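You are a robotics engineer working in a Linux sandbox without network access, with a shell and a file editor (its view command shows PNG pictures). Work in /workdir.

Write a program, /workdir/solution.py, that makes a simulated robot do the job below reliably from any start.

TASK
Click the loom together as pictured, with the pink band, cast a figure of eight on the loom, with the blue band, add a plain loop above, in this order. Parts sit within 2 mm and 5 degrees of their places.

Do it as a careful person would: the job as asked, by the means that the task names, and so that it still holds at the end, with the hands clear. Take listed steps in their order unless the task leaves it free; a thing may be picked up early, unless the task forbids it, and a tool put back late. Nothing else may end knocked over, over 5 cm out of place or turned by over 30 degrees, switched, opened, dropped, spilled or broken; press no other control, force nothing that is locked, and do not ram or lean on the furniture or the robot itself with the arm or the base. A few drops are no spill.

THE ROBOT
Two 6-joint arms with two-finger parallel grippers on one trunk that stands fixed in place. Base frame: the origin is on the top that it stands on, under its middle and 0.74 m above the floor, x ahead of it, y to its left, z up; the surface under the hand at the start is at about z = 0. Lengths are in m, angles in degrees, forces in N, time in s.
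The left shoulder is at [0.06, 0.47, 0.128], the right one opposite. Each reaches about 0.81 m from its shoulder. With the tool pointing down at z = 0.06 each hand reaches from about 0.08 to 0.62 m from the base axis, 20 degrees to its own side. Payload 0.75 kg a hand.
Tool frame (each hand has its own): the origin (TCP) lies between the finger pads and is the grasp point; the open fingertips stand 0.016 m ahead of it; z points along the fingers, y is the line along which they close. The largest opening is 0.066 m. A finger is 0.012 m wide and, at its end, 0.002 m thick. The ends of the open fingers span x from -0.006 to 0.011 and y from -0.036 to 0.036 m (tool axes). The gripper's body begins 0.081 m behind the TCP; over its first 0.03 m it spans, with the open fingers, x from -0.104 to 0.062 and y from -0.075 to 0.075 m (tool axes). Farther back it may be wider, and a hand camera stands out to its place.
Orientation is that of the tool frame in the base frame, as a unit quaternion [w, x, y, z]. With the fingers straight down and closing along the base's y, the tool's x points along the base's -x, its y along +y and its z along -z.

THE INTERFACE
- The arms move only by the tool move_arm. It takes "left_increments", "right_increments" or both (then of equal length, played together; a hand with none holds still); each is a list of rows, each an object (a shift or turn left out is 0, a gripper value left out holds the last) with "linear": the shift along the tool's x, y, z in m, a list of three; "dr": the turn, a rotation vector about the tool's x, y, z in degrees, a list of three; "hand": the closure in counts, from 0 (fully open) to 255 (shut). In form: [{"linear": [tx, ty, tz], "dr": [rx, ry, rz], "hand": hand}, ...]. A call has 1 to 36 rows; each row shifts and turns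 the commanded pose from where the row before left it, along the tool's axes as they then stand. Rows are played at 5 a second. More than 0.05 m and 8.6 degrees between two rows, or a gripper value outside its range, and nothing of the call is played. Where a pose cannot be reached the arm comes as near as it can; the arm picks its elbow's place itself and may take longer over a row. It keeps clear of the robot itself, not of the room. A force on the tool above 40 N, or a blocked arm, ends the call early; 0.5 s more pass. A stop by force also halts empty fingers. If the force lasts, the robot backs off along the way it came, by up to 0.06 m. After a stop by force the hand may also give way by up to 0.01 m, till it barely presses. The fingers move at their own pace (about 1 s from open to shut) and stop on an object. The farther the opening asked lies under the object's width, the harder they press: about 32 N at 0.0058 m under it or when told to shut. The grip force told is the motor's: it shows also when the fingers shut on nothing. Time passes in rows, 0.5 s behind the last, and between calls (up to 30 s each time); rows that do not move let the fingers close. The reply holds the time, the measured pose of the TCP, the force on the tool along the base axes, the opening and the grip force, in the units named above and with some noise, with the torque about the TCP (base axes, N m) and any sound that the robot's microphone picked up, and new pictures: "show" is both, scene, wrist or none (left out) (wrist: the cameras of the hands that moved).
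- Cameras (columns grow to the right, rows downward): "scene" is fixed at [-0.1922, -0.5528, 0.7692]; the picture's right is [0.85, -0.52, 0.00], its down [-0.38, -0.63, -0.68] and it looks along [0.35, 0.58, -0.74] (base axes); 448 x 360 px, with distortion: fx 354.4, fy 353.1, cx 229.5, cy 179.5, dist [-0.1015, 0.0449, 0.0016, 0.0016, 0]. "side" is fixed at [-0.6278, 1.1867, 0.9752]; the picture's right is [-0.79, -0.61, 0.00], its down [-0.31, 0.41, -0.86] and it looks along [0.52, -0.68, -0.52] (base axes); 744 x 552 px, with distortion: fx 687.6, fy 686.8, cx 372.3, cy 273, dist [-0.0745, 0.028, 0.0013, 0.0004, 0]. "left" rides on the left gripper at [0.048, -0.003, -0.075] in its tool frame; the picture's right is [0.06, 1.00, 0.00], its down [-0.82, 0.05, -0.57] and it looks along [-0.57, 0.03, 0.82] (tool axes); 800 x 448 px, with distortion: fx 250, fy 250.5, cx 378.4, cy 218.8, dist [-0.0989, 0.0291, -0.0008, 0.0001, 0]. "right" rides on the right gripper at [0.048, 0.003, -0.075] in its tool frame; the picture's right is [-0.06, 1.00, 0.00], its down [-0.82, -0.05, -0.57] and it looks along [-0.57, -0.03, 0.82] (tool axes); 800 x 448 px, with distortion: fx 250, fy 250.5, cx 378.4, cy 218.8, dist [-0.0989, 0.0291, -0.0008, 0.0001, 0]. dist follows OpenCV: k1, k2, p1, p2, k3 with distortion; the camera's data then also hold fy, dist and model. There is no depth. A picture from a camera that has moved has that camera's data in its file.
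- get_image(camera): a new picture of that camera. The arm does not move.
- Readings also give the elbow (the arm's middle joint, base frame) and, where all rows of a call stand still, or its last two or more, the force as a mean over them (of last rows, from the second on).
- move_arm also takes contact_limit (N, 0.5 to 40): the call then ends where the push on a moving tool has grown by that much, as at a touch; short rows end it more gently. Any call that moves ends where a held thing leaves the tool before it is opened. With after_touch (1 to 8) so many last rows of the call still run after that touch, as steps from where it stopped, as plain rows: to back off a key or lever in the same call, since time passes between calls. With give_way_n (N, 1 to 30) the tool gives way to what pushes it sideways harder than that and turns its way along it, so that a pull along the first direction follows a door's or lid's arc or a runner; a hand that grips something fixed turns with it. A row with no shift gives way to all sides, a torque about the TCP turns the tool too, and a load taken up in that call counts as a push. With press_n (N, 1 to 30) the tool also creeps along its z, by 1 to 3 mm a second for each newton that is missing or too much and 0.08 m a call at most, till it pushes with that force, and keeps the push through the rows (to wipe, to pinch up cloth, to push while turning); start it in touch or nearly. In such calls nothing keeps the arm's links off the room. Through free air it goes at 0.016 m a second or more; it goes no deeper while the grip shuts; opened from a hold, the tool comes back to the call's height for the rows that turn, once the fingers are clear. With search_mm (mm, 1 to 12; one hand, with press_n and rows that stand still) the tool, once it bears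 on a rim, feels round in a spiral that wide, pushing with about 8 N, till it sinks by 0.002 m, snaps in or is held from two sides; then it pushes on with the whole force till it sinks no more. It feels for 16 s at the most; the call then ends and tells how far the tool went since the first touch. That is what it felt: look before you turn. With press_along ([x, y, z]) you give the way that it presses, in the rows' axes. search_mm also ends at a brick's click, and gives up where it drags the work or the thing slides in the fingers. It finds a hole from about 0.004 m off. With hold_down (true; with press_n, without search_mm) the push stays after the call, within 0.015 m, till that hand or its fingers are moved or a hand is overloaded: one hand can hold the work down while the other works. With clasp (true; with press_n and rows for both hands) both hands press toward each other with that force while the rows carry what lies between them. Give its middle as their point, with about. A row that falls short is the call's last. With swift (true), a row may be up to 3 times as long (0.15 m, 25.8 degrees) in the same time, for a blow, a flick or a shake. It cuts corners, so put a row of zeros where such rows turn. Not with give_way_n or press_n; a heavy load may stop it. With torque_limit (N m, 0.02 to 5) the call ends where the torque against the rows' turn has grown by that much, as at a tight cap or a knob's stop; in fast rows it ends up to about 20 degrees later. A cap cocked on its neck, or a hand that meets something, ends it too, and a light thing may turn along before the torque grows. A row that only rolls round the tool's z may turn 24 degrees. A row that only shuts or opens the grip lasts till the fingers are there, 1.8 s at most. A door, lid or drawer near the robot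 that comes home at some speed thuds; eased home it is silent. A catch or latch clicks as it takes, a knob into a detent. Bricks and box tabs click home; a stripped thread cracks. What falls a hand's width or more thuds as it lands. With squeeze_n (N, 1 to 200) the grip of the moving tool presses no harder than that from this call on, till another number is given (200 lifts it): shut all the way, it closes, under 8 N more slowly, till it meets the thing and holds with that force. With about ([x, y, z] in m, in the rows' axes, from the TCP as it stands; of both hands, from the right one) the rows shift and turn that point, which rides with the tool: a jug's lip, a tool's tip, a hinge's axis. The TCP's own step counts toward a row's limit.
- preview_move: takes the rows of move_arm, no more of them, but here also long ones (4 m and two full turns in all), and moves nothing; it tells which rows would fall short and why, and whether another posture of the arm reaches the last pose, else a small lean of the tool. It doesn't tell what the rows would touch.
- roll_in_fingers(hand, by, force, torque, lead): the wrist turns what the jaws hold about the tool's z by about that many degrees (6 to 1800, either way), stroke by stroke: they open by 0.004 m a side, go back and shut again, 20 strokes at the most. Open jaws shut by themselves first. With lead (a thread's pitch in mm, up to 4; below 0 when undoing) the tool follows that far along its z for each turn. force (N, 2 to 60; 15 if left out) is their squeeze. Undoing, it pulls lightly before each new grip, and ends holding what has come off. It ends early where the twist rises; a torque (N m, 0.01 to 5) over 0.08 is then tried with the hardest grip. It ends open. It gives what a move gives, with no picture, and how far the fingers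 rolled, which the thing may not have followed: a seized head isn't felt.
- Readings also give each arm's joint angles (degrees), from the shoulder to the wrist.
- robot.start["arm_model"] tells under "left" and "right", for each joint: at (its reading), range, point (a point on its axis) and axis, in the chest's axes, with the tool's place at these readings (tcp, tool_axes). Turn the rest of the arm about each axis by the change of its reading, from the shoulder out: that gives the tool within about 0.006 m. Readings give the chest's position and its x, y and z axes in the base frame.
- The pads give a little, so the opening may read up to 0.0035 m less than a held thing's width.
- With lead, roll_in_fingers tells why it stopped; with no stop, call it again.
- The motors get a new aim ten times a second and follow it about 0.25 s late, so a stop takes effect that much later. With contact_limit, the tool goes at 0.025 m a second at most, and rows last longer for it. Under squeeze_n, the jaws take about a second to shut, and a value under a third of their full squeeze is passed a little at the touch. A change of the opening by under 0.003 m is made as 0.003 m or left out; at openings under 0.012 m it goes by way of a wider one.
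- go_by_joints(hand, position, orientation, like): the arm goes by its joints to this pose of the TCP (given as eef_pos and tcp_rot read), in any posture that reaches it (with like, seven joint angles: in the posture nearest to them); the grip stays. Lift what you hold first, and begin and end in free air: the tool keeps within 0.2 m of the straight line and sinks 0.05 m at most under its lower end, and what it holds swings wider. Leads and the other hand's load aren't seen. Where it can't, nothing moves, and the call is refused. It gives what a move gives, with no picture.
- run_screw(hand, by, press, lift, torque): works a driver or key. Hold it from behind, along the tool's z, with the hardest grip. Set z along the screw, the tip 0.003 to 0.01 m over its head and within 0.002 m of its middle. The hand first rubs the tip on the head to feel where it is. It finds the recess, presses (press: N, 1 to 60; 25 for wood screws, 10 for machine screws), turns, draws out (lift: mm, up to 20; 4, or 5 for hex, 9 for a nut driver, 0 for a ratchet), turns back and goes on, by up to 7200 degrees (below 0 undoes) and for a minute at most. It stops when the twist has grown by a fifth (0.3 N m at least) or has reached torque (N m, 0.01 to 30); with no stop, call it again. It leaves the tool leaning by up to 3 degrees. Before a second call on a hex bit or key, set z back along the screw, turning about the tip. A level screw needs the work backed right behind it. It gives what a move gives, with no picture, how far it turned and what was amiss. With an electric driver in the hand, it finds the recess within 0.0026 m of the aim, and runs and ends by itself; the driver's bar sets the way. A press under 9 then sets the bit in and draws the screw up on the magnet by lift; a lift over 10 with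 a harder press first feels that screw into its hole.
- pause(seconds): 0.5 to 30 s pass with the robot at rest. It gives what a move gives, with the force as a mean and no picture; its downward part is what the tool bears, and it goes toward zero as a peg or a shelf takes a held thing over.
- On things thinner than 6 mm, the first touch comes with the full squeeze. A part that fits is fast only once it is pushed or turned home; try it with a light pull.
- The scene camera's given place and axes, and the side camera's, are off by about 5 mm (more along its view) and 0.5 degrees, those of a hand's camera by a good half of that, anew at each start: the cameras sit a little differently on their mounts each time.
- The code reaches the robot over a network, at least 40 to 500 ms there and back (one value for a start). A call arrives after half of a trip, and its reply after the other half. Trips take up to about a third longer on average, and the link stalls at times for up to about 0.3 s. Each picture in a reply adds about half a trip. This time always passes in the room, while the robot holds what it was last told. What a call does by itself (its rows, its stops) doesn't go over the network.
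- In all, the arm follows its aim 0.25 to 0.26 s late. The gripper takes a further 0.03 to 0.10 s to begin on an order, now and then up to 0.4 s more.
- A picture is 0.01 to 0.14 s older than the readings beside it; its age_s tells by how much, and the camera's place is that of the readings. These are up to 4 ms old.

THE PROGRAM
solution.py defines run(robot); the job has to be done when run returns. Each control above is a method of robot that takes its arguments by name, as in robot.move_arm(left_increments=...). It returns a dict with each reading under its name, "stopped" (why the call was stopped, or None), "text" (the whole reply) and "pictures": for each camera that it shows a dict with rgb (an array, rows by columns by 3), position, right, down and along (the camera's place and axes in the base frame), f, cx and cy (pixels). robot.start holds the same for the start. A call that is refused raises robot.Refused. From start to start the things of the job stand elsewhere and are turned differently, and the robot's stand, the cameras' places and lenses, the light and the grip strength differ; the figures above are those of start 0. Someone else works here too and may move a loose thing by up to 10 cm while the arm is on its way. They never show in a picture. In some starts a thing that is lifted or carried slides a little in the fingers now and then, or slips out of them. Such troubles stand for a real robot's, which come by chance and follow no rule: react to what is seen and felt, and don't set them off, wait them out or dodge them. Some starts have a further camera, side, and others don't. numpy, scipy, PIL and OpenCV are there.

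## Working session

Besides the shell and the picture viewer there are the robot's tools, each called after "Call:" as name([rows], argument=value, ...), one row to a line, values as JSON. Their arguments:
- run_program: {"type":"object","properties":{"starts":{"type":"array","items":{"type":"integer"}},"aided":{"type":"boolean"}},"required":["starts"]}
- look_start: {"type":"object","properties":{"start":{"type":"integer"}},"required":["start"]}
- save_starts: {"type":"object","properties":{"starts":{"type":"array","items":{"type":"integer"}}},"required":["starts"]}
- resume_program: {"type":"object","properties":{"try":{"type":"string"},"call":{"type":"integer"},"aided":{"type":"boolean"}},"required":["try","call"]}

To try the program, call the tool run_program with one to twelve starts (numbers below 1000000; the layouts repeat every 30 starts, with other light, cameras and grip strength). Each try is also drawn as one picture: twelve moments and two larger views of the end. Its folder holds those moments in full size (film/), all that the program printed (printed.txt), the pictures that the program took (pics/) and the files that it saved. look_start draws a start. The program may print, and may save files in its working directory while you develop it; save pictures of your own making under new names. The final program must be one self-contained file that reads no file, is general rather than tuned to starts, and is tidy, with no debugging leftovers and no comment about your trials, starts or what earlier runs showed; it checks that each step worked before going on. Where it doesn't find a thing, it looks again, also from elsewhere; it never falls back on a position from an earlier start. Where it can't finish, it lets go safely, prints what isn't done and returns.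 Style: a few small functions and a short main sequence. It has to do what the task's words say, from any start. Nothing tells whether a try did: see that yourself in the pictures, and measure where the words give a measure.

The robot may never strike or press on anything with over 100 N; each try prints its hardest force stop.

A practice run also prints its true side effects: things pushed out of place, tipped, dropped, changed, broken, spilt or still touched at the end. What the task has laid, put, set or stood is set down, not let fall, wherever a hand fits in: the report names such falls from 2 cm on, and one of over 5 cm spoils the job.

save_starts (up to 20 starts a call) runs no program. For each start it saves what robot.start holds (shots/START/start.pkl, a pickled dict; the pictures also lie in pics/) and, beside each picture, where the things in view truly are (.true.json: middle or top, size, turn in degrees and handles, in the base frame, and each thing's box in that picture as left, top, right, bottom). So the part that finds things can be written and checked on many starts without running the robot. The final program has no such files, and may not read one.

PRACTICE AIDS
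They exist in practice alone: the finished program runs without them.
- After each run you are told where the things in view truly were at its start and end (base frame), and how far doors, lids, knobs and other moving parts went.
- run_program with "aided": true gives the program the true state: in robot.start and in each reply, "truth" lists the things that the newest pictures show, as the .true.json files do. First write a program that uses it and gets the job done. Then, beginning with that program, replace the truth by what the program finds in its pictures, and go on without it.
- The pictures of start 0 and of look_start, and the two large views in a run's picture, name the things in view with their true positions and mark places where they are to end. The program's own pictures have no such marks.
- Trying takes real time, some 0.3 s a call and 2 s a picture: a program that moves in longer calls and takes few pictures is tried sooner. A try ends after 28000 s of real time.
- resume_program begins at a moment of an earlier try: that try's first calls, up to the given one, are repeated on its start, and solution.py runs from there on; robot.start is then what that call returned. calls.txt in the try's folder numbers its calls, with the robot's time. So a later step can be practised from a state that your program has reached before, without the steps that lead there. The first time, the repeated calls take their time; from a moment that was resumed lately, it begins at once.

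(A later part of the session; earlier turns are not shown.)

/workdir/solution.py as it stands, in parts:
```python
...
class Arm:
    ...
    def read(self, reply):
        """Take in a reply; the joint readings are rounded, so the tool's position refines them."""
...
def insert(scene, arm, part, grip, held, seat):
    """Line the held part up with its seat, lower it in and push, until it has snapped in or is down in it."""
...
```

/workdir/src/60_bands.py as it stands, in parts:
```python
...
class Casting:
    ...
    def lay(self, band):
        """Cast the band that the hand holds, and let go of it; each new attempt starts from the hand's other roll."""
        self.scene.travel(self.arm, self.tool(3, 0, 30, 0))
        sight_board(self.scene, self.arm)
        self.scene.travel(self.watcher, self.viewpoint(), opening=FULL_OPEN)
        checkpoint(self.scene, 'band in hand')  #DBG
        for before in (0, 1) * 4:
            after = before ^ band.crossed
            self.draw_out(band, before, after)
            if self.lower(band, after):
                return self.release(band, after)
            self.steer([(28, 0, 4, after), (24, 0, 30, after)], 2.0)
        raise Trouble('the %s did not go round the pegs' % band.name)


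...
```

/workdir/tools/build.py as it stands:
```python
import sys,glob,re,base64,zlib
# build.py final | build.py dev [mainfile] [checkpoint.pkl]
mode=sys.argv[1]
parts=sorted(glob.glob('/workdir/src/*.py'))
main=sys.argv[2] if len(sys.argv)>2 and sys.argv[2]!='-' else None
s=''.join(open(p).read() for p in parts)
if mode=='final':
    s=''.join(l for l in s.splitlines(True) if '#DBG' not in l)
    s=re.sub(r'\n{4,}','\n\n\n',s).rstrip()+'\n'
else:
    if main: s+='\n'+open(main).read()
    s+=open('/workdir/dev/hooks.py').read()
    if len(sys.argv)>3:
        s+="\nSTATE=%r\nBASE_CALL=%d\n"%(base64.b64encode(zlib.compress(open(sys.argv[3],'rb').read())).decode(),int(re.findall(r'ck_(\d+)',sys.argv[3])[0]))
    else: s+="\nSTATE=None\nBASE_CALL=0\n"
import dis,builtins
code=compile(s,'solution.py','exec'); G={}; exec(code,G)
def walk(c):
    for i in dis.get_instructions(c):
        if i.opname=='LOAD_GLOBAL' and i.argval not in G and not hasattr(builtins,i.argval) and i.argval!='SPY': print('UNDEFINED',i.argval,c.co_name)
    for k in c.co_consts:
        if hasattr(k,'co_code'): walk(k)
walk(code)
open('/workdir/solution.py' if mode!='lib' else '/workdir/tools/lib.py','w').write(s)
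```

```bash
cd /workdir; cat src/30_arm.py; cat dev/m23.py
```

```text
# ---------------------------------------------------------------- arms

# The left arm's build; the right one is its mirror image.
SHOULDER = np.array([0.06, 0.47, 0.128])
UPPER_ARM = np.array([0.05955, 0.0, 0.3])
FOREARM, HAND = 0.3, 0.2
# Per joint: its range, the slack that friction leaves it, its stiffness, and the step under which it is left at rest.
JOINT_LOW = np.array([-170, -100, 16, -170, 8, -171])
JOINT_HIGH = np.array([170, 66, 174, 170, 121, 171])
SLACK = np.array([0.12, 0.95, 0.45, 0.12, 0.18, 0.2])
STIFFNESS = np.array([4, 6, 6, 1.5, 2.7, 1])
STILL = np.array([0.025, 0.03, 0.03, 0.05, 0.05, 0.1])
# The widest opening, the upward force that counts as a touch, and the middle of the fingers' ends.
FULL_OPEN, TOUCH = 0.066, 4.0
TIP = np.array([2.5, 0.0, 15.3]) * MM

# Outermost points of the hand behind the fingers (tool axes, mm).
HAND_HULL = np.array([[x, y, z] for x in (-25, 25) for y in (-75, 0, 75) for z in (-81, -111)]
                     + [[x, y, z] for x, z in ((-104, -100), (-80, -88), (-100, -135)) for y in (-23, 23)]
                     + [[x, y, z] for x, z in ((62, -75), (48, -66)) for y in (-10, 10)]
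                     + [[x, y, z] for x in (-35, 35) for y in (-35, 35) for z in (-150, -225)]) * MM
NOTHING = np.zeros((0, 3))


class Arm:
    """One arm: its calibrated kinematics, and motion that makes up for its joints' friction."""

    def __init__(self, robot, side):
        self.robot, self.side, self.sign = robot, side, 1 if side == 'left' else -1
        self.shoulder = SHOULDER * [1, self.sign, 1]
        self.offsets = np.zeros(6)
        self.stand = self.tweak = np.eye(4)
        self.table_tint = np.zeros(2)
        self.load, self.snapped = NOTHING, False
        self.read(robot.start)
        self.aim, self.slack = self.joints.copy(), SLACK
        self.sense, self.driven = np.zeros(6), np.zeros(6, bool)
        picture = robot.start['pictures'][side]
        camera = shift(*picture['position'])
        camera[:3, :3] = Rotation.from_matrix(np.c_[picture['right'], picture['down'], picture['along']]).as_matrix()
        self.mount = inv(self.forward(self.joints)) @ camera
        self.open_view = View(self, picture)
        self.open_view.width = FULL_OPEN

    def forward(self, q):
        s = self.sign
        return (shift(*self.shoulder) @ turn('z', -s * q[0]) @ turn('y', q[1]) @ shift(*UPPER_ARM)
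                @ turn('y', q[2] - 90) @ shift(FOREARM) @ turn('x', -s * q[3]) @ turn('y', q[4])
                @ shift(HAND) @ turn('x', -s * q[5]) @ turn('y', 90))

    def backward(self, pose):
        """Joint angles for a tool pose, elbow up; they are NaN out of reach."""
        x, y, z = pose[:3, 3] - HAND * pose[:3, 2] - self.shoulder
        out, upper = np.hypot(x, y), norm(UPPER_ARM)
        cosine = (upper ** 2 + out ** 2 + z ** 2 - FOREARM ** 2) / (2 * upper * np.hypot(out, z))
        if abs(cosine) > 1:
            return np.full(6, np.nan)
        rise = np.arctan2(z, out) + np.arccos(cosine)
        swing, lean, dip = np.degrees([np.arctan2(y, x), np.arctan2(UPPER_ARM[2], UPPER_ARM[0]) - rise,
                                       np.arctan2(upper * np.sin(rise) - z, out - upper * np.cos(rise))])
        wrist = (turn('z', swing) @ turn('y', dip)).T @ pose @ turn('y', -90)
        roll, bend, spin = np.degrees([np.arctan2(wrist[1, 0], -wrist[2, 0]), np.arccos(np.clip(wrist[0, 0], -1, 1)),
                                       np.arctan2(wrist[0, 1], wrist[0, 2])])
        return np.array([-self.sign * swing, lean, 90 + dip - lean, -self.sign * roll, bend, -self.sign * spin])

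    def read(self, reply):
        """Take in a reply; the joint readings are rounded, so the tool's position refines them."""
        self.reply = reply
        joints = np.delete(reply[self.side + '_joint angles'], 2)
        places = np.array([self.forward(joints + step)[:3, 3] for step in np.eye(7, 6, -1) * 0.1]) / MM
        slope = (places[1:] - places[0]) / 0.1
        miss = np.array(reply[self.side + '_eef_pos']) / MM - places[0]
        self.joints = joints + slope @ np.linalg.solve(slope.T @ slope + 4 * np.eye(3), miss)
        self.width = reply[self.side + '_width']
        self.force = np.array(reply.get(self.side + '_mean force', reply[self.side + '_wrist_force']))
        self.snapped |= 'snap' in reply.get('text', '')

    @property
    def pose(self):
        """Where the tool truly is."""
        return self.pose_at(self.joints)

    def pose_at(self, joints):
        return self.tweak @ self.stand @ self.forward(joints + self.offsets)

    def solve(self, pose):
        """The joint readings at which the tool truly has this pose."""
        joints = self.backward(inv(self.tweak @ self.stand) @ pose) - self.offsets
        joints[5] = wrap(joints[5])
        return joints

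    def reaches(self, pose, margin=0.0):
        joints = self.solve(pose)
        return bool(((joints > JOINT_LOW + margin) & (joints < JOINT_HIGH - margin)).all())

    def lifted(self, pose, by):
        """A pose lifted by so much, and drawn toward the middle of the arm's reach as far as that needs."""
        inward = (self.shoulder - pose[:3, 3]) * [1, 1, 0]
        inward *= np.sign(norm(inward) - 0.3) / norm(inward)
        poses = (shift(*inward * back + [0, 0, max(by, 0)]) @ pose for back in np.arange(0, 0.2, 0.005))
        return next((place for place in poses if self.reaches(place)), pose)

    def sees(self, pose, points):
        """Which of these points the camera would see well clear of the open fingers, with the tool at this pose."""
        pixels = self.open_view.project(points, pose @ self.mount)
        return sample(self.open_view.free, pixels[:, None] + [[12, 12], [12, -12], [-12, 12], [-12, -12]]).min(1) > 0.99

    def elbow(self, joints):
        """The corner of the upper arm, which swings out behind the shoulder when the hand comes near."""
        upper_arm = shift(*self.shoulder) @ turn('z', -self.sign * joints[0]) @ turn('y', joints[1])
        return carry(upper_arm, UPPER_ARM * [0, 0, 1])

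    def line_to(self, goal, stride=0.03, swing=7.0):
        """Joint angles along a straight way to the goal that starts and ends gently."""
        start, last = self.pose, self.solve(goal)
        axis = np.cross(start[:3, 2], goal[:3, 2])
        lean = axis / (norm(axis) + 1e-12) * np.degrees(np.arctan2(norm(axis), start[:3, 2] @ goal[:3, 2]))
        lean = np.r_[0, 0, 0, lean @ start[:3, :3]]
        spin = yaw_of(inv(start @ nudge(lean)) @ goal)

        def way(shares):
            joints = np.array([self.solve(shift(*t * (goal - start)[:3, 3]) @ start @ nudge(t * lean)
                                          @ turn('z', t * spin)) for t in shares])
            joints[:, 5] = np.unwrap(np.r_[self.joints[5], joints[:, 5]], period=360)[1:]
            return joints

        if np.isnan(way(np.linspace(0, 1, 9))).any():
            raise Trouble('a place is out of reach')
        spin += self.sign * (way(np.linspace(0, 1, 9))[-1, 5] - last[5])
        count = int(np.ceil(max(norm((goal - start)[:3, 3]) / stride, np.hypot(norm(lean), spin) / swing)))
        joints = way(eased(count))
        if not ((joints > JOINT_LOW - 3) & (joints < JOINT_HIGH + 3)).all():
            raise Trouble('a way is out of reach')
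        return joints

    def play(self, rows, **options):
        """Send rows to the arm, in as many calls as they need."""
        for first in range(0, len(rows), 36):
            extra = options if first + 36 >= len(rows) else {}
            self.read(self.robot.move_arm(**{self.side + '_increments': rows[first:first + 36]}, **extra))
            if self.reply['stopped']:
                self.aim = self.joints.copy()
                raise Trouble('the %s arm was stopped (%s)' % (self.side, self.reply['stopped']))
        return self.reply

    def rows_to(self, aim):
        """Rows that take the motors' aim to these joint angles."""
        step = step_between(self.forward(self.aim), self.forward(aim))
        self.aim = aim
        return rows_for(step, int(np.ceil(max(norm(step[:3]) / 48, norm(step[3:]) / 8.4, 1))))

    def may_go(self, stops):
        """Whether the robot lets the arm go through these joint angles, with their slack, past its own body."""
        stops = [self.aim, *stops] + [stops[-1] + SLACK * [0, lean, 1, 0, 0, 0] for lean in (-1, 1)]
        shares = np.linspace(0, 1, min(36 // (len(stops) - 1), 5), endpoint=False)
        poses = [self.forward(a + share * (b - a)) for a, b in zip(stops, stops[1:]) for share in shares]
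        rows = [rows_for(step_between(a, b), 1)[0] for a, b in zip(poses, poses[1:] + [self.forward(stops[-1])])]
        try:
            return 'fall short' not in self.robot.preview_move(**{self.side + '_increments': rows})['text']
        except self.robot.Refused:
            return False

    def follow(self, way, opening=None):
        """Go through joint angles, each joint's aim leading by the slack that its friction leaves."""
        rows, start, reached, sense = [], self.joints, self.joints, np.zeros(6)
        idle = np.where(self.driven, self.joints, self.aim)
        for joints in way:
            moving = abs(joints - reached) > STILL
            sense = np.where(moving, np.sign(joints - reached), sense)
            reached = np.where(moving, joints, reached)
            rows += self.rows_to(np.where(sense == 0, idle, reached + sense * self.slack))
        if opening is not None:
            rows[0]['hand'] = counts_for(opening)
        self.driven = sense != 0
        self.play(rows + [{}])
        TRACE.append((self.side, start, reached, self.joints, sense, self.sense, self.slack, self.force, len(rows)))  #DBG
        if self.force[2] < TOUCH:
            self.learn_slack(sense, abs(reached - start), (reached - self.joints) * sense)
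        self.sense = np.where(self.driven, sense, self.sense)

    def learn_slack(self, sense, travel, lag):
        """After a free move, learn from each joint's lag how wide its slack is and where its aim lies in it."""
        turned_back = (sense * self.sense < 0) & (travel < 3)
        change = turned_back * np.clip(lag - 0.15 * SLACK, -0.4, 0.4) / 4
        self.slack = np.clip(self.slack + change, SLACK / 2, 1.5 * SLACK)
        lead = np.where(sense == 0, np.clip(self.aim - self.joints, -self.slack, self.slack), sense * self.slack)
        trust = np.where((lag > 0.6 * travel) | (travel.max() > 3), 1, 0.5)
        self.aim = self.aim + trust * (self.joints + lead - self.aim)

    def move(self, goal, stride=0.03, **options):
        self.follow(self.line_to(goal, stride), **options)

    def slope(self):
        """How the tool steps (base axes; mm and degrees) for a degree of each joint."""
        steps = [step_between(self.pose, self.pose_at(self.joints + 0.1 * joint)) / 0.1 for joint in np.eye(6)]
        return np.kron(np.eye(2), self.pose[:3, :3]) @ np.transpose(steps)

    def correction(self, goal, least):
        """The joint steps to a goal near by; shoulder and elbow rest if theirs is under least."""
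        miss = np.kron(np.eye(2), self.pose[:3, :3]) @ step_between(self.pose, goal)
        slope = self.slope()
        for joint in (1, 2):
            slope[:, joint] *= abs(np.linalg.lstsq(slope, miss, rcond=1e-4)[0][joint]) > least[joint - 1]
        return np.linalg.lstsq(slope, miss, rcond=1e-4)[0]

    def settle(self, goal, across, height, tries):
        """Correct until the tool is within so many mm of the goal, across and in height, but never against a touch."""
        for _ in range(tries):
            miss = (self.pose - goal)[:3, 3] / MM
            TRACE.append(('settle', _, miss, step_between(goal, self.pose)[3:]))  #DBG
            if norm(miss[:2]) < across and abs(miss[2]) < height and norm(step_between(goal, self.pose)[3:]) < 1.2:
                break
            if self.force[2] < 2 * TOUCH:
                self.follow([self.joints + self.correction(goal, (0.3, 0.12))])

    def swung_to(self, height):
        """The joint angles with which the shoulder alone brings the tool to this height."""
        joints = self.joints.copy()
        for _ in range(2):
            joints[1] += (height - self.pose_at(joints)[2, 3]) / MM / self.slope()[2, 1]
        return joints

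    def land(self, goal, across, depth=0.0):
        """Come down onto a goal from just over it, and on by some depth, unless the tool touches something before.

        The shoulder lowers the tool only while the other joints keep it within so many mm of its line.
        """
        self.snapped = False
        for count in range(20):
            height = (self.pose - goal)[2, 3]
            if height < 0.6 * MM - depth or self.force[2] > TOUCH or self.snapped:
                break
            landing = self.pose_at(self.swung_to(goal[2, 3]))
            miss = step_between(goal, landing)
            TRACE.append(('land', count, miss, height / MM, self.force))  #DBG
            steps = self.correction(self.pose @ inv(landing) @ goal, (0, 0.2))
            if height < 0.6 * MM or norm(miss * [1, 1, 1, 0.3, 0.3, 0.6]) < across * (1 + count / 10) + height / MM / 4:
                drop = min(0.7 * (height + depth), max(height / 2, 2.5 * MM))
                steps = self.swung_to(self.pose[2, 3] - drop) - self.joints
            elif height / MM - steps[1] * self.slope()[2, 1] > 1.5:
                steps[1] = 0
            self.follow([self.joints + steps])

    def push(self, force):
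        """Bring the force on the tool toward one that is straight up and this strong."""
        torques = np.degrees(self.slope()[:3].T * MM) @ ([0, 0, force] - self.force)
        self.play(self.rows_to(self.aim - torques / STIFFNESS) + [{}] * 3)

    def relax(self):
        """Aim at where the arm is, so that it neither presses nor creeps."""
        self.play(self.rows_to(self.joints.copy()))

    def grip(self, opening, squeeze=200):
        self.play([{'hand': counts_for(opening)}] + [{}] * 2, squeeze_n=squeeze)

    def look(self):
        """A picture from this hand's camera, once the arm has come to rest."""
        view = View(self, self.play([{}], show='wrist')['pictures'][self.side])
        note_view(view)  #DBG
        return view


def rows_for(step, count):
    return [{'linear': ((nudge(step * k / count)[:3, :3].T @ step[:3]) * MM / count).tolist(),
             'dr': (step[3:] / count).tolist()} for k in range(count)]


@lru_cache
def finger_points(opening):
    """Points on the outside of both fingers, from their ends up."""
    return np.array([[x, side * (opening / MM / 2 + inner + 0.4 * up * inner), TIP[2] / MM - up]
                     for up in range(0, 97, 6) for x in (-1.5 - 0.36 * up, 2.5, 6.5 + 0.21 * up)
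                     for side in (-1, 1) for inner in (0, 0.5, 1)]) * MM


def eased(count):
    """Shares of a way of so many full steps that starts and ends gently."""
    speeds = np.r_[0.5, np.ones(count), 0.5] if count > 1 else np.ones(1)
    return np.cumsum(speeds) / speeds.sum()


def way_through(stops):
    """Joint angles in small steps through these stops."""
    lengths = np.r_[0, np.cumsum((abs(np.diff(stops, axis=0)) / [4, 4, 5, 7, 7, 7]).max(1) + 1e-6)]
    shares = eased(int(np.ceil(lengths[-1]))) * lengths[-1]
    return np.transpose([np.interp(shares, lengths, angles) for angles in np.transpose(stops)])


def counts_for(opening):
    return int(np.clip(round(255 * (1 - opening / FULL_OPEN)), 0, 255))

def run(robot):
    MOST[:] = 12, 9000
    scene = Scene(robot); c = choose_casting(scene); band = PINK
    for before in (1, 1, 0, 1, 1, 0, 1, 1):
        after = 1 - before
        c.draw_out(band, before, after)
        ok = c.lower(band, after)
        say('RESULT', before, ok, VIEWS[-1].name); print(before, ok, end='; ')
        c.steer([(28, 0, 4, after), (24, 0, 30, after)], 2.0)
```

```bash
cd /workdir; python - <<'E'
import sys; sys.path.insert(0,'tools')
p='src/60_bands.py'; s=open(p).read()
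s=s.replace('"""Cast the band that the hand holds, and let go of it; each new attempt starts from the hand\'s other roll."""','"""Cast the band that the hand holds, and let go of it; every third attempt starts from the other roll."""')
s=s.replace("for before in (0, 1) * 4:","for before in (0, 0, 1) * 3:")
open(p,'w').write(s)
E
grep -n "third attempt\|0, 0, 1) \* 3" src/60_bands.py; python tools/build.py final; awk 'length>120' solution.py | wc -l; wc solution.py; grep -n "say(\|TRACE\|DBG\|checkpoint\|truth\|open(" solution.py; rm -rf src_bak11; cp -r src src_bak11; cp solution.py dev/final_067.py; python -m pyflakes solution.py 2>&1 | head; cat src/40_scene.py
```

```text
183:        """Cast the band that the hand holds, and let go of it; every third attempt starts from the other roll."""
188:        for before in (0, 0, 1) * 3:
0
 1858 12146 91885 solution.py
python3.13: No module named pyflakes

# ---------------------------------------------------------------- the table

MAP_STEP = 0.002
MAP_X, MAP_Y = np.arange(-0.24, 0.6, MAP_STEP), np.arange(-0.7, 0.7, MAP_STEP)
MAP = np.stack(np.meshgrid(MAP_X, MAP_Y, [0.0], indexing='ij'), -1)[:, :, 0]
# The robot's own feet, shoulders and mast, as upright cylinders: x, y to both sides, radius, height.
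FIXTURES = [(0.06, 0.47, 0.105, 0.04), (-0.08, 0.47, 0.09, 0.09), (0.06, 0.47, 0.06, 0.2),
            (0.0, 0.0, 0.057, 0.085), (-0.025, 0.0, 0.03, 1.0), (-0.065, 0.0, 0.03, 1.0), (-0.105, 0.0, 0.03, 1.0)]
# From the board's middle: the free table to each side, the band stand ahead, and the seats along the board.
TABLE_HALF, STAND = 0.68, 0.11
SEATS = (0.09, 0.03, -0.03, -0.09)
# The board, its seats and the band stand, as boxes: the place from the board's middle, and a top corner (mm).
FITTINGS = ([(0, 0, (43, 141, 12)), (0, 0, (12, 163, 6))] + [(0, y, (25, 10, 14)) for y in SEATS]
            + [(STAND, 0, corner) for corner in ((14, 52, 15), (13, 73, 6), (3, 36, 25))])
# For the left hand: where it waits, where it turns on long ways, and from where it looks the table over (x, y, tilt).
PARK, HUB = (0.27, 0.47, 0.24), (0.24, 0.25, 0.18)
SURVEY = [(0.3, 0.4, -15), (0.3, 0.14, -15), (0.24, 0.3, 0), (0.2, 0.14, 0), (0.08, 0.2, 0), (-0.03, 0.22, 10)]


def mapped(views, measure, height=0.0, cells=MAP):
    """For each cell of the table map, the mean of measure(view) over the views that show it, the nearest first."""
    total, weights = np.zeros(cells.shape[:2]), np.full(cells.shape[:2], 1e-9)
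    for view in views:
        pixels = view.project(cells + [0, 0, height])
        weight = sample(view.free, pixels) / norm(cells - view.pose[:3, 3], axis=-1) ** 4
        total += weight * sample(np.float32(measure(view)), pixels)
        weights += weight
    return total / weights


def shows_table(view):
    colours = cv2.blur(view.rgb, (3, 3))
    blue, magenta = view.tints(colours)
    return (abs(blue) < 0.075) & (abs(magenta) < 0.05) & (colours.mean(-1) > 60)


def shows_board(view):
    colours = cv2.blur(view.rgb, (3, 3))
    blue, magenta = view.tints(colours)
    return (blue > 0.3) & (abs(magenta) < 0.15) & (colours.mean(-1) > 55)


def on_map(values, points):
    return ndimage.map_coordinates(values, ((points[:, :2] - MAP[0, 0, :2]) / MAP_STEP).T, order=0, mode='nearest')


def enter_solid(heights, corners):
    """Enter the solid between these corners in a map of heights."""
    cells = np.int32(((corners[:, 1::-1] - MAP[0, 0, 1::-1]) / MAP_STEP).round())
    inside = cv2.fillConvexPoly(np.zeros(heights.shape, np.uint8), cv2.convexHull(cells), 1) > 0
    heights[inside] = np.maximum(heights[inside], corners[:, 2].max())


def open_table(views):
    """The cells of the map where these pictures show bare table, or small things on it."""
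    return ndimage.minimum_filter(ndimage.maximum_filter(mapped(views, shows_table) > 0.7, 21), 21)


def upright_at(place, arm):
    """The tool pointing down at a place on this arm's side."""
    return shift(*np.multiply(place, [1, arm.sign, 1])) @ DOWN


class Scene:
    """What is known of the table: the board's pose, bare places and how high things stand."""

    def __init__(self, robot):
        self.robot = robot
        self.arms = [Arm(robot, 'left'), Arm(robot, 'right')]
        self.board = self.casting = None
        self.fixed = self.heights = np.zeros(MAP.shape[:2])
        self.table = np.zeros(MAP.shape[:2], bool)
        self.loose, self.seated, self.failed = [], [], []
        self.sides = -0.62, 0.62

    def travel(self, arm, goal, **options):
        """Take the hand through free air by the lowest way that clears everything, taking new aim near its end."""
        if not arm.reaches(goal, -1):
            raise Trouble('a place is out of reach')
        last = arm.solve(goal)
        hub = np.r_[arm.solve(upright_at(HUB, arm))[:5], (arm.joints[5] + last[5]) / 2]
        routes = [[last]]
        for middle, height in product(([], [hub]), (0.055, 0.07, 0.085, 0.105, 0.13, 0.18)):
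            up, down = (arm.solve(arm.lifted(pose, height - pose[2, 3])) for pose in (arm.pose, goal))
            routes.append([up, *middle, down, last])
        hull = np.r_[HAND_HULL, finger_points(arm.width), finger_points(options.get('opening', 0)), arm.load]
        heights = ndimage.maximum_filter(self.heights, 15)

        def cost(route):
            way = way_through([arm.joints, *route])
            beside, above = (np.array([self.clearance(arm, joints, hull, tops) for joints in way]) / MM
                             for tops in (heights, self.heights))
            risk = (np.clip(20 - beside, 0, 30) ** 2 + 10 * np.clip(-above, 0, 30) ** 2).sum()
            return risk + len(way) + 0.5 * max(arm.pose_at(joints)[2, 3] for joints in way) / MM

        routes.sort(key=cost)
        way = way_through([arm.joints, *next(filter(arm.may_go, routes), routes[0])])
        TRACE.append(('travel', SPY.n, [round(self.clearance(arm, joints, hull, heights) / MM) for joints in way], round(max(arm.pose_at(joints)[2, 3] for joints in way) / MM)))  #DBG
        if len(way) > 7:
            arm.follow(way_through([arm.joints, *way[:-4]]), **options)
            way, options = way_through([arm.joints, *way[-4:]]), {}
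        arm.follow(way, **options)
        TRACE.append(('arrived', SPY.n, (arm.pose - goal)[:3, 3] / MM))  #DBG
        if norm((arm.pose - goal)[:3, 3]) > 0.025:
            raise Trouble('the %s arm did not get where it should' % arm.side)

    def park(self, arm):
        """Take an arm out of the way; tells whether it had to move."""
        arm.tweak = np.eye(4)
        away = norm((arm.pose - upright_at(PARK, arm))[:3, 3]) > 0.03
        if away:
            self.travel(arm, upright_at(PARK, arm))
        return away

    def make_way(self, arm):
        return self.park(self.arms[arm.sign > 0])

    def survey(self, arm):
        """Pictures of this arm's half of the table."""
        views = []
        for x, y, tilt in SURVEY:
            self.travel(arm, flat(x, y * arm.sign, 0, 0.21) @ turn('y', tilt) @ DOWN, opening=FULL_OPEN)
            views.append(arm.look())
        return views

    def map_heights(self, views):
        """Map what does not move; behind any wide edge past the band stand, something is taken to rise like a card."""
        def shows_flat(view):
            return ndimage.minimum_filter(shows_table(view), 3) | (purple(view.rgb) > 0.1)

        ahead, aside, _ = np.moveaxis(carry(inv(self.board), MAP), -1, 0)
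        edges = mapped(views, shows_flat) < 0.6
        behind = np.maximum.accumulate(edges & (ahead > STAND + 0.04 * (abs(aside) < 0.1)) | (ahead > 0.25))
        hidden = ndimage.binary_opening(ndimage.maximum_filter(behind, (1, 9)), np.ones((1, 90)))
        ramp = np.minimum(2 * np.cumsum(hidden, 0) * MAP_STEP + 0.012 * hidden, 0.27)
        self.fixed = ndimage.maximum_filter(ramp, (3, 29))
        self.sides = [side * max(TABLE_HALF + side * self.board[1, 3], 0.62) for side in (-1, 1)]
        outside = (MAP_Y < max(self.sides[0], MAP_Y[1])) | (MAP_Y > min(self.sides[1], MAP_Y[-2]))
        self.fixed[-1] = self.fixed[:, outside] = 1
        self.table = open_table(views)
        for x, y, corner in FITTINGS:
            enter_solid(self.fixed, carry(self.board @ shift(x, y), mirrored([corner])))
        for x, y, radius, top in FIXTURES:
            self.fixed[np.hypot(MAP[..., 0] - x, abs(MAP[..., 1]) - y) < radius] = top
        self.map_parts()

    def map_parts(self, without=None):
        self.heights = self.fixed.copy()
        for part in self.loose + self.seated:
            if part is not without:
                enter_solid(self.heights, carry(part.pose, part.hull))

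    def parts(self, kind):
        return [part for part in self.loose + self.seated if isinstance(part, kind)]

    def near_board(self, points):
        """Whether a part with its middle at these points could lie on the board, or lean on it."""
        return (abs(carry(inv(self.board), points)[..., :2]) < BOARD_HALF + 0.04).all(-1)

    def height_at(self, points):
        return on_map(self.heights, points)

    def clearance(self, arm, joints, hull=HAND_HULL, heights=None):
        """By how much the hand clears everything on the table, and the elbow the table's sides."""
        points, elbow = carry(arm.pose_at(joints), hull), arm.elbow(joints)[1]
        below = on_map(self.heights if heights is None else heights, points)
        return min((points[:, 2] - below).min(), elbow - self.sides[0], self.sides[1] - elbow)

    def allows(self, arm, pose, room=0.012, margin=3.0):
        """Whether the hand can take a pose, unless things went wrong there twice."""
        failures = sum(norm((pose - place)[:3] * [0.1, 0.1, 0.1, 1]) < 0.05
                       for hand, place in self.failed if hand is arm)
        return failures < 2 and arm.reaches(pose, margin) and self.clearance(arm, arm.solve(pose)) > room

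    def permits(self, arm, poses):
        """Whether the robot's own guard lets the tool take these poses, one after the other."""
        approach = [upright_at(HUB, arm), arm.lifted(poses[0], 0.13 - poses[0][2, 3])]
        stops = [arm.solve(pose) for pose in approach + poses]
        return arm.may_go(stops) or self.make_way(arm) and arm.may_go(stops)

    def viewpoint(self, arm, eyes, sights):
        """A pose of the tool with its camera at one of these places, from which it sees all these points."""
        def will_do(pose):
            return (arm.sees(pose, sights).all() and self.allows(arm, pose, 0.035, 4)
                    and self.clearance(arm, arm.solve(pose), finger_points(FULL_OPEN)) > 0.025)

        def candidates():
            for eye, tilt in product(eyes, (0, 20, -20, 40)):
                poses = [flat(*eye[:2], yaw, eye[2]) @ turn('y', tilt) @ DOWN @ shift(*-arm.mount[:3, 3])
                         for yaw in range(0, 360, 20)]
                yield from sorted(filter(will_do, poses), key=lambda pose: norm(arm.solve(pose) - arm.joints))[:1]

        for pose in islice(candidates(), 6):
            if self.permits(arm, [pose]):
                return pose
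        raise Trouble('a place cannot be looked at')

    def views_across(self, place, distance, corner, first=None):
        """Slanting pictures of a level rectangle (corner in mm) from both its sides, by any hand that can take them."""
        top, views = 25 * self.near_board(place[:3, 3]), []
        sights = carry(place, mirrored([(*corner, 0), (0, 0, 0), (0, corner[1], top), (corner[0] / 2, corner[1], top)]))
        for side in (1, -1):
            eyes = [carry(place @ turn('z', yaw) @ turn('x', side * slant), [0, 0, distance * far])
                    for slant, far in ((45, 1), (35, 1.2), (20, 1.2)) for yaw in (0, 25, -25)]
            for arm in sorted(self.arms, key=lambda arm: norm(arm.shoulder - place[:3, 3]) * (arm is not first)):
                with suppress(Trouble):
                    pose = self.viewpoint(arm, eyes, sights)
                    self.make_way(arm)
                    self.travel(arm, pose, opening=FULL_OPEN)
                    views.append(arm.look())
                    break
        return views

    def find_board(self, views):
        """A first guess of the board's pose: the blue-grey patch of its size."""
        blue = mapped(views, shows_board, BOARD_TOP) > 0.4
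        labels, count = ndimage.label(ndimage.binary_opening(ndimage.binary_closing(blue, iterations=4), iterations=6))
        guesses = []
        for label in range(1, count + 1):
            centre, size, angle = cv2.minAreaRect(np.float32(MAP[labels == label][:, :2] / MM))
            miss = norm(np.sort(size) * MM - 2 * BOARD_HALF)
            guesses.append((miss, *np.array(centre) * MM, wrap(2 * (angle + 90 * (size[0] > size[1]))) / 2))
        if not guesses or min(guesses)[0] > 0.12:
            return None
        return flat(*min(guesses)[1:])

    def board_views(self, arm, count=8):
        """Pictures of the board from postures that differ as much as they can."""
        poses = [self.board @ flat(0, aside * arm.sign, yaw, height) @ turn('y', tilt) @ DOWN @ shift(-back)
                 for aside in (0.03, 0.1, 0.17, 0.24) for yaw in range(0, 360, 45)
                 for tilt, height, back in ((0, 0.07, 0.02), (0, 0.13, 0.03), (30, 0.09, 0.03), (-20, 0.09, 0.0))]
        poses = [pose for pose in poses if self.allows(arm, pose, 0.04, 6)]
        rim = carry(self.board, [[*BOARD_HALF * [x, y], 0] for x in (-1, 1) for y in (-1, -0.5, 0, 0.5, 1)])
        poses = [pose for pose in poses if arm.sees(pose, rim).sum() > 6]
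        joints = np.array([arm.solve(pose) for pose in poses]).reshape(-1, 6)
        if len(poses) < 4:
            raise Trouble('the board cannot be seen from enough sides')
        chosen = [int(abs(joints[:, 5]).argmin())]
        while len(chosen) < min(count, len(poses)):
            apart = norm((joints[:, None] - joints[chosen]) * [2, 1, 1, 1, 1, 0.4], axis=-1)
            chosen.append(int(apart.min(1).argmax()))
        views = []
        for index in sorted(chosen, key=lambda i: joints[i, 5]):
            self.travel(arm, poses[index])
            views.append(arm.look())
        return views

    def calibrate(self, views):
        """Fit joint offsets, camera mounts and the board's pose to pictures of the board and of the fingers."""
        mounts, board = [arm.mount for arm in self.arms], self.board
        doubt = np.r_[np.tile([2.5] * 6 + [2, 3, 4, 0.3, 0.3, 0.3] + [4, 2, 0.7, 0.2, 0.25, 0.01], 2), 30, 30, 10]

        def adopt(x):
            for arm, mount, part in zip(self.arms, mounts, (x[:18], x[18:36])):
                arm.offsets, arm.mount = part[:6], mount @ nudge(part[6:12])
                arm.stand = shift(*arm.shoulder) @ nudge(part[12:]) @ shift(*-arm.shoulder)
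            self.board = board @ nudge([x[36], x[37], 0, 0, 0, x[38]])

        def camera(view):
            return inv(self.board) @ view.arm.pose_at(view.joints) @ view.arm.mount

        def weigh(information, noise):
            return np.linalg.cholesky(inv(inv(information + 1e-6 * np.eye(6)) + np.diag(np.square(noise)))).T

        def misses(x):
            adopt(x)
            return np.concatenate([x / doubt] + [weight @ step_between(seen, view.arm.mount if own else camera(view))
                                                 for view, own, seen, weight in sights])

        fingers = []
        for view in views:
            seen, information, count = fit_fingers(view, view.arm.mount)
            if count > 50:
                fingers.append((view, True, seen, weigh(information, [0.6] * 3 + [0.1] * 3)))
        x = np.zeros(39)
        for spread, reaches in ((15, (60, 35, 20, 10, 5, 3)), (5, (20, 10, 5, 3)), (2, (8, 4, 3))):
            sights = list(fingers)
            for view in views:
                seen, information, count = fit_board(view, camera(view), [spread] * 3 + [spread / 3] * 3, reaches)
                if count > 60:
                    sights.append((view, False, seen, weigh(information, [0.3] * 3 + [0.09] * 3)))
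            x = least_squares(misses, x, loss='soft_l1', max_nfev=12, x_scale=doubt).x
            adopt(x)
            cost = norm(misses(x)) ** 2 / 2  #DBG
        for view in views:
            view.pose = self.board @ camera(view)
        note_calibration(self, sights, views); say('calib', len(fingers), len(sights) - len(fingers), round(cost))  #DBG

    def prepare(self):
        """Look the table over and calibrate both arms; gives the pictures of the table."""
        views = []
        for arm in self.arms:
            self.park(arm)
        for arm in self.arms:
            own = self.survey(arm)
            arm.table_tint = np.median(np.concatenate(
                [np.reshape([tint[:150:4, 200:600:4] for tint in view.tints()], (2, -1)) for view in own], 1), 1)
            views += own
            self.park(arm)
        self.board = self.find_board(views)
        if self.board is None:
            raise Trouble('the loom board was not found')
        self.map_heights(views)
        close = []
        for arm in self.arms:
            close += self.board_views(arm)
            self.park(arm)
        self.calibrate(views + close)
        self.map_heights(views)
        return views
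```

Call:
run_program(starts=[120,121,122,123,124,125,126,127,128,129])

```text
start 120: the program ran to its end; ended at 1396 s after 951 calls; force stops 0; side effects: none; picture: runs/067_start120/film.png
truly, at the start (base frame, m): cross piece middle [0.259, -0.112, 0.005], turned -147.0 degrees; cross piece middle [0.063, -0.325, 0.005], turned 63.0 degrees; cross piece middle [0.353, -0.039, 0.005], turned -43.0 degrees; cross piece middle [0.254, -0.192, 0.005], turned 102.0 degrees; peg bar middle [0.09, 0.2, 0.004], turned 172.0 degrees; peg bar middle [0.325, 0.124, 0.004], turned -117.0 degrees; peg bar middle [0.197, 0.273, 0.004], turned -77.0 degrees; peg bar middle [0.254, 0.211, 0.004], turned 84.0 degrees; pink band middle [0.295, -0.004, 0.015]; loom board middle [0.185, -0.03, 0.009], turned -90.0 degrees; blue band middle [0.295, -0.056, 0.015]; leaflet middle [0.505, 0.191, 0.133], turned -93.0 degrees; cast-on chart middle [0.449, -0.25, 0.089], turned -90.0 degrees
truly, at the end (base frame, m): cross piece middle [0.185, 0.06, 0.019], turned -89.0 degrees; cross piece middle [0.185, -0.12, 0.019], turned 90.0 degrees; cross piece middle [0.185, -0.06, 0.019], turned -90.0 degrees; cross piece middle [0.185, 0.0, 0.019], turned 91.0 degrees; peg bar middle [0.202, 0.03, 0.026], turned -90.0 degrees; peg bar middle [0.168, 0.03, 0.026], turned -90.0 degrees; peg bar middle [0.202, -0.09, 0.026], turned -90.0 degrees; peg bar middle [0.168, -0.09, 0.026], turned -90.0 degrees; pink band middle [0.203, -0.115, 0.023]; loom board middle [0.185, -0.03, 0.009], turned -90.0 degrees; cast-on chart middle [0.449, -0.25, 0.089], turned -90.0 degrees; notebook middle [0.485, -0.59, 0.007], turned -82.0 degrees; leaflet middle [0.505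, 0.191, 0.133], turned -93.0 degrees
Stopped, as the pink band does not lie as it should. Not done: the pink figure of eight, the blue loop.

start 121: the program ran to its end; ended at 1381 s after 919 calls; force stops 0; side effects: none; picture: runs/067_start121/film.png
truly, at the start (base frame, m): cross piece middle [0.208, -0.308, 0.005], turned 66.0 degrees; cross piece middle [0.273, -0.407, 0.005], turned -111.0 degrees; cross piece middle [0.301, -0.509, 0.005], turned -59.0 degrees; cross piece middle [0.023, -0.247, 0.005], turned 26.0 degrees; peg bar middle [0.132, 0.087, 0.004], turned -156.0 degrees; peg bar middle [0.317, 0.181, 0.004], turned 170.0 degrees; peg bar middle [0.108, -0.13, 0.004], turned -57.0 degrees; peg bar middle [0.331, 0.072, 0.004], turned 157.0 degrees; loom board middle [0.235, -0.13, 0.009], turned -90.0 degrees; blue band middle [0.345, -0.156, 0.015]; cast-on chart middle [0.499, -0.35, 0.089], turned -90.0 degrees; notebook middle [0.535, -0.69, 0.007], turned -82.0 degrees
truly, at the end (base frame, m): cross piece middle [0.235, -0.04, 0.019], turned 90.0 degrees; cross piece middle [0.235, -0.22, 0.019], turned -90.0 degrees; cross piece middle [0.235, -0.16, 0.019], turned -90.0 degrees; cross piece middle [0.235, -0.1, 0.019], turned 90.0 degrees; peg bar middle [0.218, -0.07, 0.026], turned -90.0 degrees; peg bar middle [0.218, -0.19, 0.026], turned -90.0 degrees; peg bar middle [0.252, -0.07, 0.026], turned -90.0 degrees; peg bar middle [0.252, -0.19, 0.026], turned -90.0 degrees; pink band middle [0.252, -0.231, 0.026]; loom board middle [0.235, -0.13, 0.009], turned -90.0 degrees; blue band middle [0.252, -0.23, 0.03]; cast-on chart middle [0.499, -0.35, 0.089], turned -90.0 degrees; notebook middle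 [0.535, -0.69, 0.007], turned -82.0 degrees

start 122: the program ran to its end; ended at 1235 s after 1011 calls; force stops 0; side effects: none; picture: runs/067_start122/film.png
truly, at the start (base frame, m): cross piece middle [0.1, -0.345, 0.005], turned 169.0 degrees; cross piece middle [0.136, 0.032, 0.005], turned -2.0 degrees; cross piece middle [0.282, -0.235, 0.005], turned -80.0 degrees; cross piece middle [0.079, -0.181, 0.005], turned 95.0 degrees; peg bar middle [0.287, 0.38, 0.004], turned -67.0 degrees; peg bar middle [0.218, 0.236, 0.004], turned -6.0 degrees; peg bar middle [0.157, 0.352, 0.004], turned -2.0 degrees; peg bar middle [0.377, 0.269, 0.004], turned -149.0 degrees; loom board middle [0.235, 0.02, 0.009], turned -90.0 degrees; cast-on chart middle [0.499, -0.2, 0.089], turned -90.0 degrees; leaflet middle [0.555, 0.193, 0.133], turned -92.0 degrees
truly, at the end (base frame, m): cross piece middle [0.235, -0.07, 0.019], turned 90.0 degrees; cross piece middle [0.235, 0.11, 0.019], turned -90.0 degrees; cross piece middle [0.235, -0.01, 0.019], turned -90.0 degrees; cross piece middle [0.235, 0.05, 0.019], turned 90.0 degrees; peg bar middle [0.252, -0.04, 0.026], turned -90.0 degrees; peg bar middle [0.218, -0.04, 0.026], turned -90.0 degrees; peg bar middle [0.252, 0.08, 0.026], turned -90.0 degrees; peg bar middle [0.218, 0.08, 0.026], turned -90.0 degrees; pink band middle [0.252, -0.081, 0.026]; loom board middle [0.235, 0.02, 0.009], turned -90.0 degrees; blue band middle [0.252, -0.08, 0.031]; notebook middle [0.535, -0.54, 0.007], turned -82.0 degrees; cast-on chart middle [0.499, -0.2, 0.089], turned -90.0 degrees; leaflet middle [0.555, 0.193, 0.133], turned -92.0 degrees

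start 123: the program ran to its end; ended at 1446 s after 909 calls; force stops 0; side effects: none; picture: runs/067_start123/film.png
truly, at the start (base frame, m): cross piece middle [0.365, -0.222, 0.005], turned -135.0 degrees; cross piece middle [0.441, -0.213, 0.005], turned -27.0 degrees; cross piece middle [0.063, -0.197, 0.005], turned -14.0 degrees; cross piece middle [0.403, -0.315, 0.005], turned 155.0 degrees; peg bar middle [0.353, 0.03, 0.004], turned 128.0 degrees; peg bar middle [0.17, 0.121, 0.004], turned -58.0 degrees; peg bar middle [0.35, 0.181, 0.004], turned 92.0 degrees; peg bar middle [0.124, -0.074, 0.004], turned 177.0 degrees; loom board middle [0.285, -0.13, 0.009], turned -90.0 degrees; leaflet middle [0.61, 0.037, 0.133], turned -89.0 degrees; cast-on chart middle [0.549, -0.35, 0.089], turned -90.0 degrees
truly, at the end (base frame, m): cross piece middle [0.285, -0.1, 0.019], turned -90.0 degrees; cross piece middle [0.285, -0.22, 0.019], turned 90.0 degrees; cross piece middle [0.285, -0.04, 0.019], turned -90.0 degrees; cross piece middle [0.285, -0.16, 0.019], turned 90.0 degrees; peg bar middle [0.268, -0.19, 0.026], turned -90.0 degrees; peg bar middle [0.302, -0.19, 0.026], turned -90.0 degrees; peg bar middle [0.268, -0.07, 0.026], turned -90.0 degrees; peg bar middle [0.302, -0.07, 0.026], turned -90.0 degrees; pink band middle [0.302, -0.215, 0.023]; loom board middle [0.285, -0.13, 0.009], turned -90.0 degrees; cast-on chart middle [0.549, -0.35, 0.089], turned -90.0 degrees
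Stopped, as the pink band does not lie as it should. Not done: the pink figure of eight, the blue loop.

start 124: the program ran to its end; ended at 1895 s after 1102 calls; force stops 0; side effects: none; picture: runs/067_start124/film.png
truly, at the start (base frame, m): cross piece middle [0.109, -0.275, 0.005], turned -168.0 degrees; cross piece middle [0.325, -0.079, 0.005], turned -87.0 degrees; cross piece middle [0.387, 0.051, 0.005], turned -165.0 degrees; cross piece middle [0.358, -0.15, 0.005], turned 139.0 degrees; peg bar middle [0.235, 0.34, 0.004], turned -115.0 degrees; peg bar middle [0.381, 0.211, 0.004], turned 111.0 degrees; peg bar middle [0.111, 0.2, 0.004], turned -3.0 degrees; peg bar middle [0.236, 0.221, 0.004], turned -24.0 degrees; loom board middle [0.235, 0.02, 0.009], turned -90.0 degrees; cast-on chart middle [0.499, -0.2, 0.089], turned -90.0 degrees; leaflet middle [0.542, 0.216, 0.133], turned -89.0 degrees
truly, at the end (base frame, m): cross piece middle [0.235, -0.07, 0.019], turned -90.0 degrees; cross piece middle [0.235, 0.05, 0.019], turned -90.0 degrees; cross piece middle [0.235, 0.11, 0.019], turned -90.0 degrees; cross piece middle [0.235, -0.01, 0.019], turned 90.0 degrees; peg bar middle [0.252, -0.04, 0.026], turned -90.0 degrees; peg bar middle [0.218, 0.08, 0.026], turned -90.0 degrees; peg bar middle [0.252, 0.08, 0.026], turned -90.0 degrees; peg bar middle [0.218, -0.04, 0.026], turned -90.0 degrees; pink band middle [0.252, -0.081, 0.026]; loom board middle [0.235, 0.02, 0.009], turned -90.0 degrees; blue band middle [0.252, -0.08, 0.03]; notebook middle [0.535, -0.54, 0.007], turned -82.0 degrees; cast-on chart middle [0.499, -0.2, 0.089], turned -90.0 degrees; leaflet middle [0.542, 0.216, 0.133],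 turned -89.0 degrees

start 125: the program ran to its end; ended at 1308 s after 867 calls; force stops 0; side effects: none; picture: runs/067_start125/film.png
truly, at the start (base frame, m): cross piece middle [0.336, -0.202, 0.005], turned -152.0 degrees; cross piece middle [0.384, -0.126, 0.005], turned 164.0 degrees; cross piece middle [0.388, 0.143, 0.005], turned -76.0 degrees; cross piece middle [0.431, -0.176, 0.005], turned -40.0 degrees; peg bar middle [0.087, 0.13, 0.004], turned -131.0 degrees; peg bar middle [0.232, 0.246, 0.004], turned 150.0 degrees; peg bar middle [0.256, 0.353, 0.004], turned 11.0 degrees; peg bar middle [0.386, 0.21, 0.004], turned -13.0 degrees; loom board middle [0.285, 0.02, 0.009], turned -90.0 degrees; cast-on chart middle [0.549, -0.2, 0.089], turned -90.0 degrees; leaflet middle [0.598, 0.263, 0.133], turned -93.0 degrees
truly, at the end (base frame, m): cross piece middle [0.285, 0.05, 0.019], turned -90.0 degrees; cross piece middle [0.285, -0.01, 0.019], turned 90.0 degrees; cross piece middle [0.285, 0.11, 0.019], turned -90.0 degrees; cross piece middle [0.285, -0.07, 0.019], turned -90.0 degrees; peg bar middle [0.268, -0.04, 0.026], turned -90.0 degrees; peg bar middle [0.302, 0.08, 0.026], turned -90.0 degrees; peg bar middle [0.268, 0.08, 0.026], turned -90.0 degrees; peg bar middle [0.302, -0.04, 0.026], turned -90.0 degrees; pink band middle [0.302, -0.081, 0.025]; loom board middle [0.285, 0.02, 0.009], turned -90.0 degrees; blue band middle [0.302, -0.08, 0.03]; notebook middle [0.585, -0.54, 0.007], turned -82.0 degrees; leaflet middle [0.598, 0.263, 0.133], turned -93.0 degrees; cast-on chart middle [0.549, -0.2, 0.089], turned -90.0 degrees

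start 126: the program ran to its end; ended at 1547 s after 1146 calls; force stops 0; side effects: none; picture: runs/067_start126/film.png
truly, at the start (base frame, m): cross piece middle [0.041, -0.154, 0.005], turned 99.0 degrees; cross piece middle [0.138, -0.232, 0.005], turned 178.0 degrees; cross piece middle [0.391, 0.084, 0.005], turned 86.0 degrees; cross piece middle [0.069, -0.335, 0.005], turned -116.0 degrees; peg bar middle [0.319, 0.151, 0.004], turned -34.0 degrees; peg bar middle [0.087, 0.129, 0.004], turned -27.0 degrees; peg bar middle [0.254, 0.329, 0.004], turned -46.0 degrees; peg bar middle [0.408, 0.165, 0.004], turned 91.0 degrees; pink band middle [0.345, 0.046, 0.015]; loom board middle [0.235, 0.02, 0.009], turned -90.0 degrees; blue band middle [0.345, -0.006, 0.015]; leaflet middle [0.532, 0.22, 0.133], turned -88.0 degrees; cast-on chart middle [0.499, -0.2, 0.089], turned -90.0 degrees
truly, at the end (base frame, m): cross piece middle [0.235, -0.01, 0.019], turned 90.0 degrees; cross piece middle [0.235, 0.05, 0.019], turned 90.0 degrees; cross piece middle [0.235, 0.11, 0.019], turned -91.0 degrees; cross piece middle [0.235, -0.07, 0.019], turned -90.0 degrees; peg bar middle [0.252, -0.04, 0.026], turned -90.0 degrees; peg bar middle [0.218, -0.04, 0.026], turned -90.0 degrees; peg bar middle [0.252, 0.08, 0.026], turned -90.0 degrees; peg bar middle [0.218, 0.08, 0.026], turned -90.0 degrees; pink band middle [0.252, -0.081, 0.026]; loom board middle [0.235, 0.02, 0.009], turned -90.0 degrees; blue band middle [0.252, -0.08, 0.031]; notebook middle [0.535, -0.54, 0.007], turned -82.0 degrees; leaflet middle [0.532, 0.22, 0.133], turned -88.0 degrees; cast-on chart middle [0.499, -0.2, 0.089], turned -90.0 degrees

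start 127: the program ran to its end; ended at 1585 s after 989 calls; force stops 0; side effects: none; picture: runs/067_start127/film.png
truly, at the start (base frame, m): cross piece middle [0.171, -0.223, 0.005], turned -178.0 degrees; cross piece middle [0.117, -0.347, 0.005], turned -79.0 degrees; cross piece middle [0.322, -0.272, 0.005], turned -39.0 degrees; cross piece middle [0.364, 0.04, 0.005], turned 118.0 degrees; peg bar middle [0.151, 0.063, 0.004], turned 28.0 degrees; peg bar middle [0.185, 0.222, 0.004], turned 73.0 degrees; peg bar middle [0.33, 0.159, 0.004], turned 137.0 degrees; peg bar middle [0.167, -0.115, 0.004], turned 91.0 degrees; loom board middle [0.285, -0.08, 0.009], turned -90.0 degrees; leaflet middle [0.548, 0.187, 0.133], turned -79.0 degrees; cast-on chart middle [0.549, -0.3, 0.089], turned -90.0 degrees
truly, at the end (base frame, m): cross piece middle [0.285, 0.01, 0.019], turned -90.0 degrees; cross piece middle [0.285, -0.17, 0.019], turned -90.0 degrees; cross piece middle [0.285, -0.05, 0.019], turned -90.0 degrees; cross piece middle [0.285, -0.11, 0.019], turned 90.0 degrees; peg bar middle [0.302, -0.02, 0.026], turned -90.0 degrees; peg bar middle [0.268, -0.02, 0.026], turned -90.0 degrees; peg bar middle [0.302, -0.14, 0.026], turned -90.0 degrees; peg bar middle [0.268, -0.14, 0.026], turned -90.0 degrees; pink band middle [0.302, -0.181, 0.025]; loom board middle [0.285, -0.08, 0.009], turned -90.0 degrees; blue band middle [0.302, -0.18, 0.03]; cast-on chart middle [0.549, -0.3, 0.089], turned -90.0 degrees; notebook middle [0.585, -0.64, 0.007], turned -82.0 degrees; leaflet middle [0.548, 0.187, 0.133], turned -79.0 degrees

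start 128: the program ran to its end; ended at 1459 s after 1094 calls; force stops 0; side effects: none; picture: runs/067_start128/film.png
truly, at the start (base frame, m): cross piece middle [0.295, -0.263, 0.005], turned 96.0 degrees; cross piece middle [0.096, -0.175, 0.005], turned -55.0 degrees; cross piece middle [0.301, -0.432, 0.005], turned -24.0 degrees; cross piece middle [0.358, -0.135, 0.005], turned 123.0 degrees; peg bar middle [0.104, 0.066, 0.004], turned -8.0 degrees; peg bar middle [0.218, 0.181, 0.004], turned 32.0 degrees; peg bar middle [0.075, 0.219, 0.004], turned 1.0 degrees; peg bar middle [0.243, 0.077, 0.004], turned -179.0 degrees; loom board middle [0.185, -0.13, 0.009], turned -90.0 degrees; blue band middle [0.295, -0.156, 0.015]; leaflet middle [0.504, 0.035, 0.133], turned -88.0 degrees; cast-on chart middle [0.449, -0.35, 0.089], turned -90.0 degrees
truly, at the end (base frame, m): cross piece middle [0.185, -0.16, 0.019], turned 90.0 degrees; cross piece middle [0.185, -0.04, 0.019], turned -90.0 degrees; cross piece middle [0.185, -0.22, 0.019], turned -90.0 degrees; cross piece middle [0.185, -0.1, 0.019], turned -90.0 degrees; peg bar middle [0.168, -0.19, 0.026], turned -90.0 degrees; peg bar middle [0.168, -0.07, 0.026], turned -90.0 degrees; peg bar middle [0.202, -0.19, 0.026], turned -90.0 degrees; peg bar middle [0.202, -0.07, 0.026], turned -90.0 degrees; pink band middle [0.202, -0.231, 0.026]; loom board middle [0.185, -0.13, 0.009], turned -90.0 degrees; blue band middle [0.202, -0.23, 0.03]; cast-on chart middle [0.449, -0.35, 0.089], turned -90.0 degrees; notebook middle [0.485, -0.69, 0.007], turned -82.0 degrees

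start 129: the program ran to its end; ended at 1538 s after 1118 calls; force stops 0; side effects: none; picture: runs/067_start129/film.png
truly, at the start (base frame, m): cross piece middle [0.13, -0.055, 0.005], turned 71.0 degrees; cross piece middle [0.272, -0.155, 0.005], turned -75.0 degrees; cross piece middle [0.214, -0.207, 0.005], turned -4.0 degrees; cross piece middle [0.182, -0.333, 0.005], turned 37.0 degrees; peg bar middle [0.146, 0.069, 0.004], turned -86.0 degrees; peg bar middle [0.361, 0.374, 0.004], turned -80.0 degrees; peg bar middle [0.362, 0.087, 0.004], turned 87.0 degrees; peg bar middle [0.155, 0.278, 0.004], turned -1.0 degrees; loom board middle [0.285, 0.07, 0.009], turned -90.0 degrees; leaflet middle [0.566, 0.294, 0.133], turned -85.0 degrees; cast-on chart middle [0.549, -0.15, 0.089], turned -90.0 degrees
truly, at the end (base frame, m): cross piece middle [0.285, 0.16, 0.019], turned 90.0 degrees; cross piece middle [0.285, -0.02, 0.019], turned -90.0 degrees; cross piece middle [0.285, 0.04, 0.019], turned -90.0 degrees; cross piece middle [0.285, 0.1, 0.019], turned 90.0 degrees; peg bar middle [0.268, 0.13, 0.026], turned -90.0 degrees; peg bar middle [0.302, 0.01, 0.026], turned -90.0 degrees; peg bar middle [0.268, 0.01, 0.026], turned -90.0 degrees; peg bar middle [0.302, 0.13, 0.026], turned -90.0 degrees; pink band middle [0.302, -0.031, 0.025]; loom board middle [0.285, 0.07, 0.009], turned -90.0 degrees; blue band middle [0.301, -0.03, 0.027]; leaflet middle [0.566, 0.294, 0.133], turned -85.0 degrees; notebook middle [0.585, -0.49, 0.007], turned -82.0 degrees
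```

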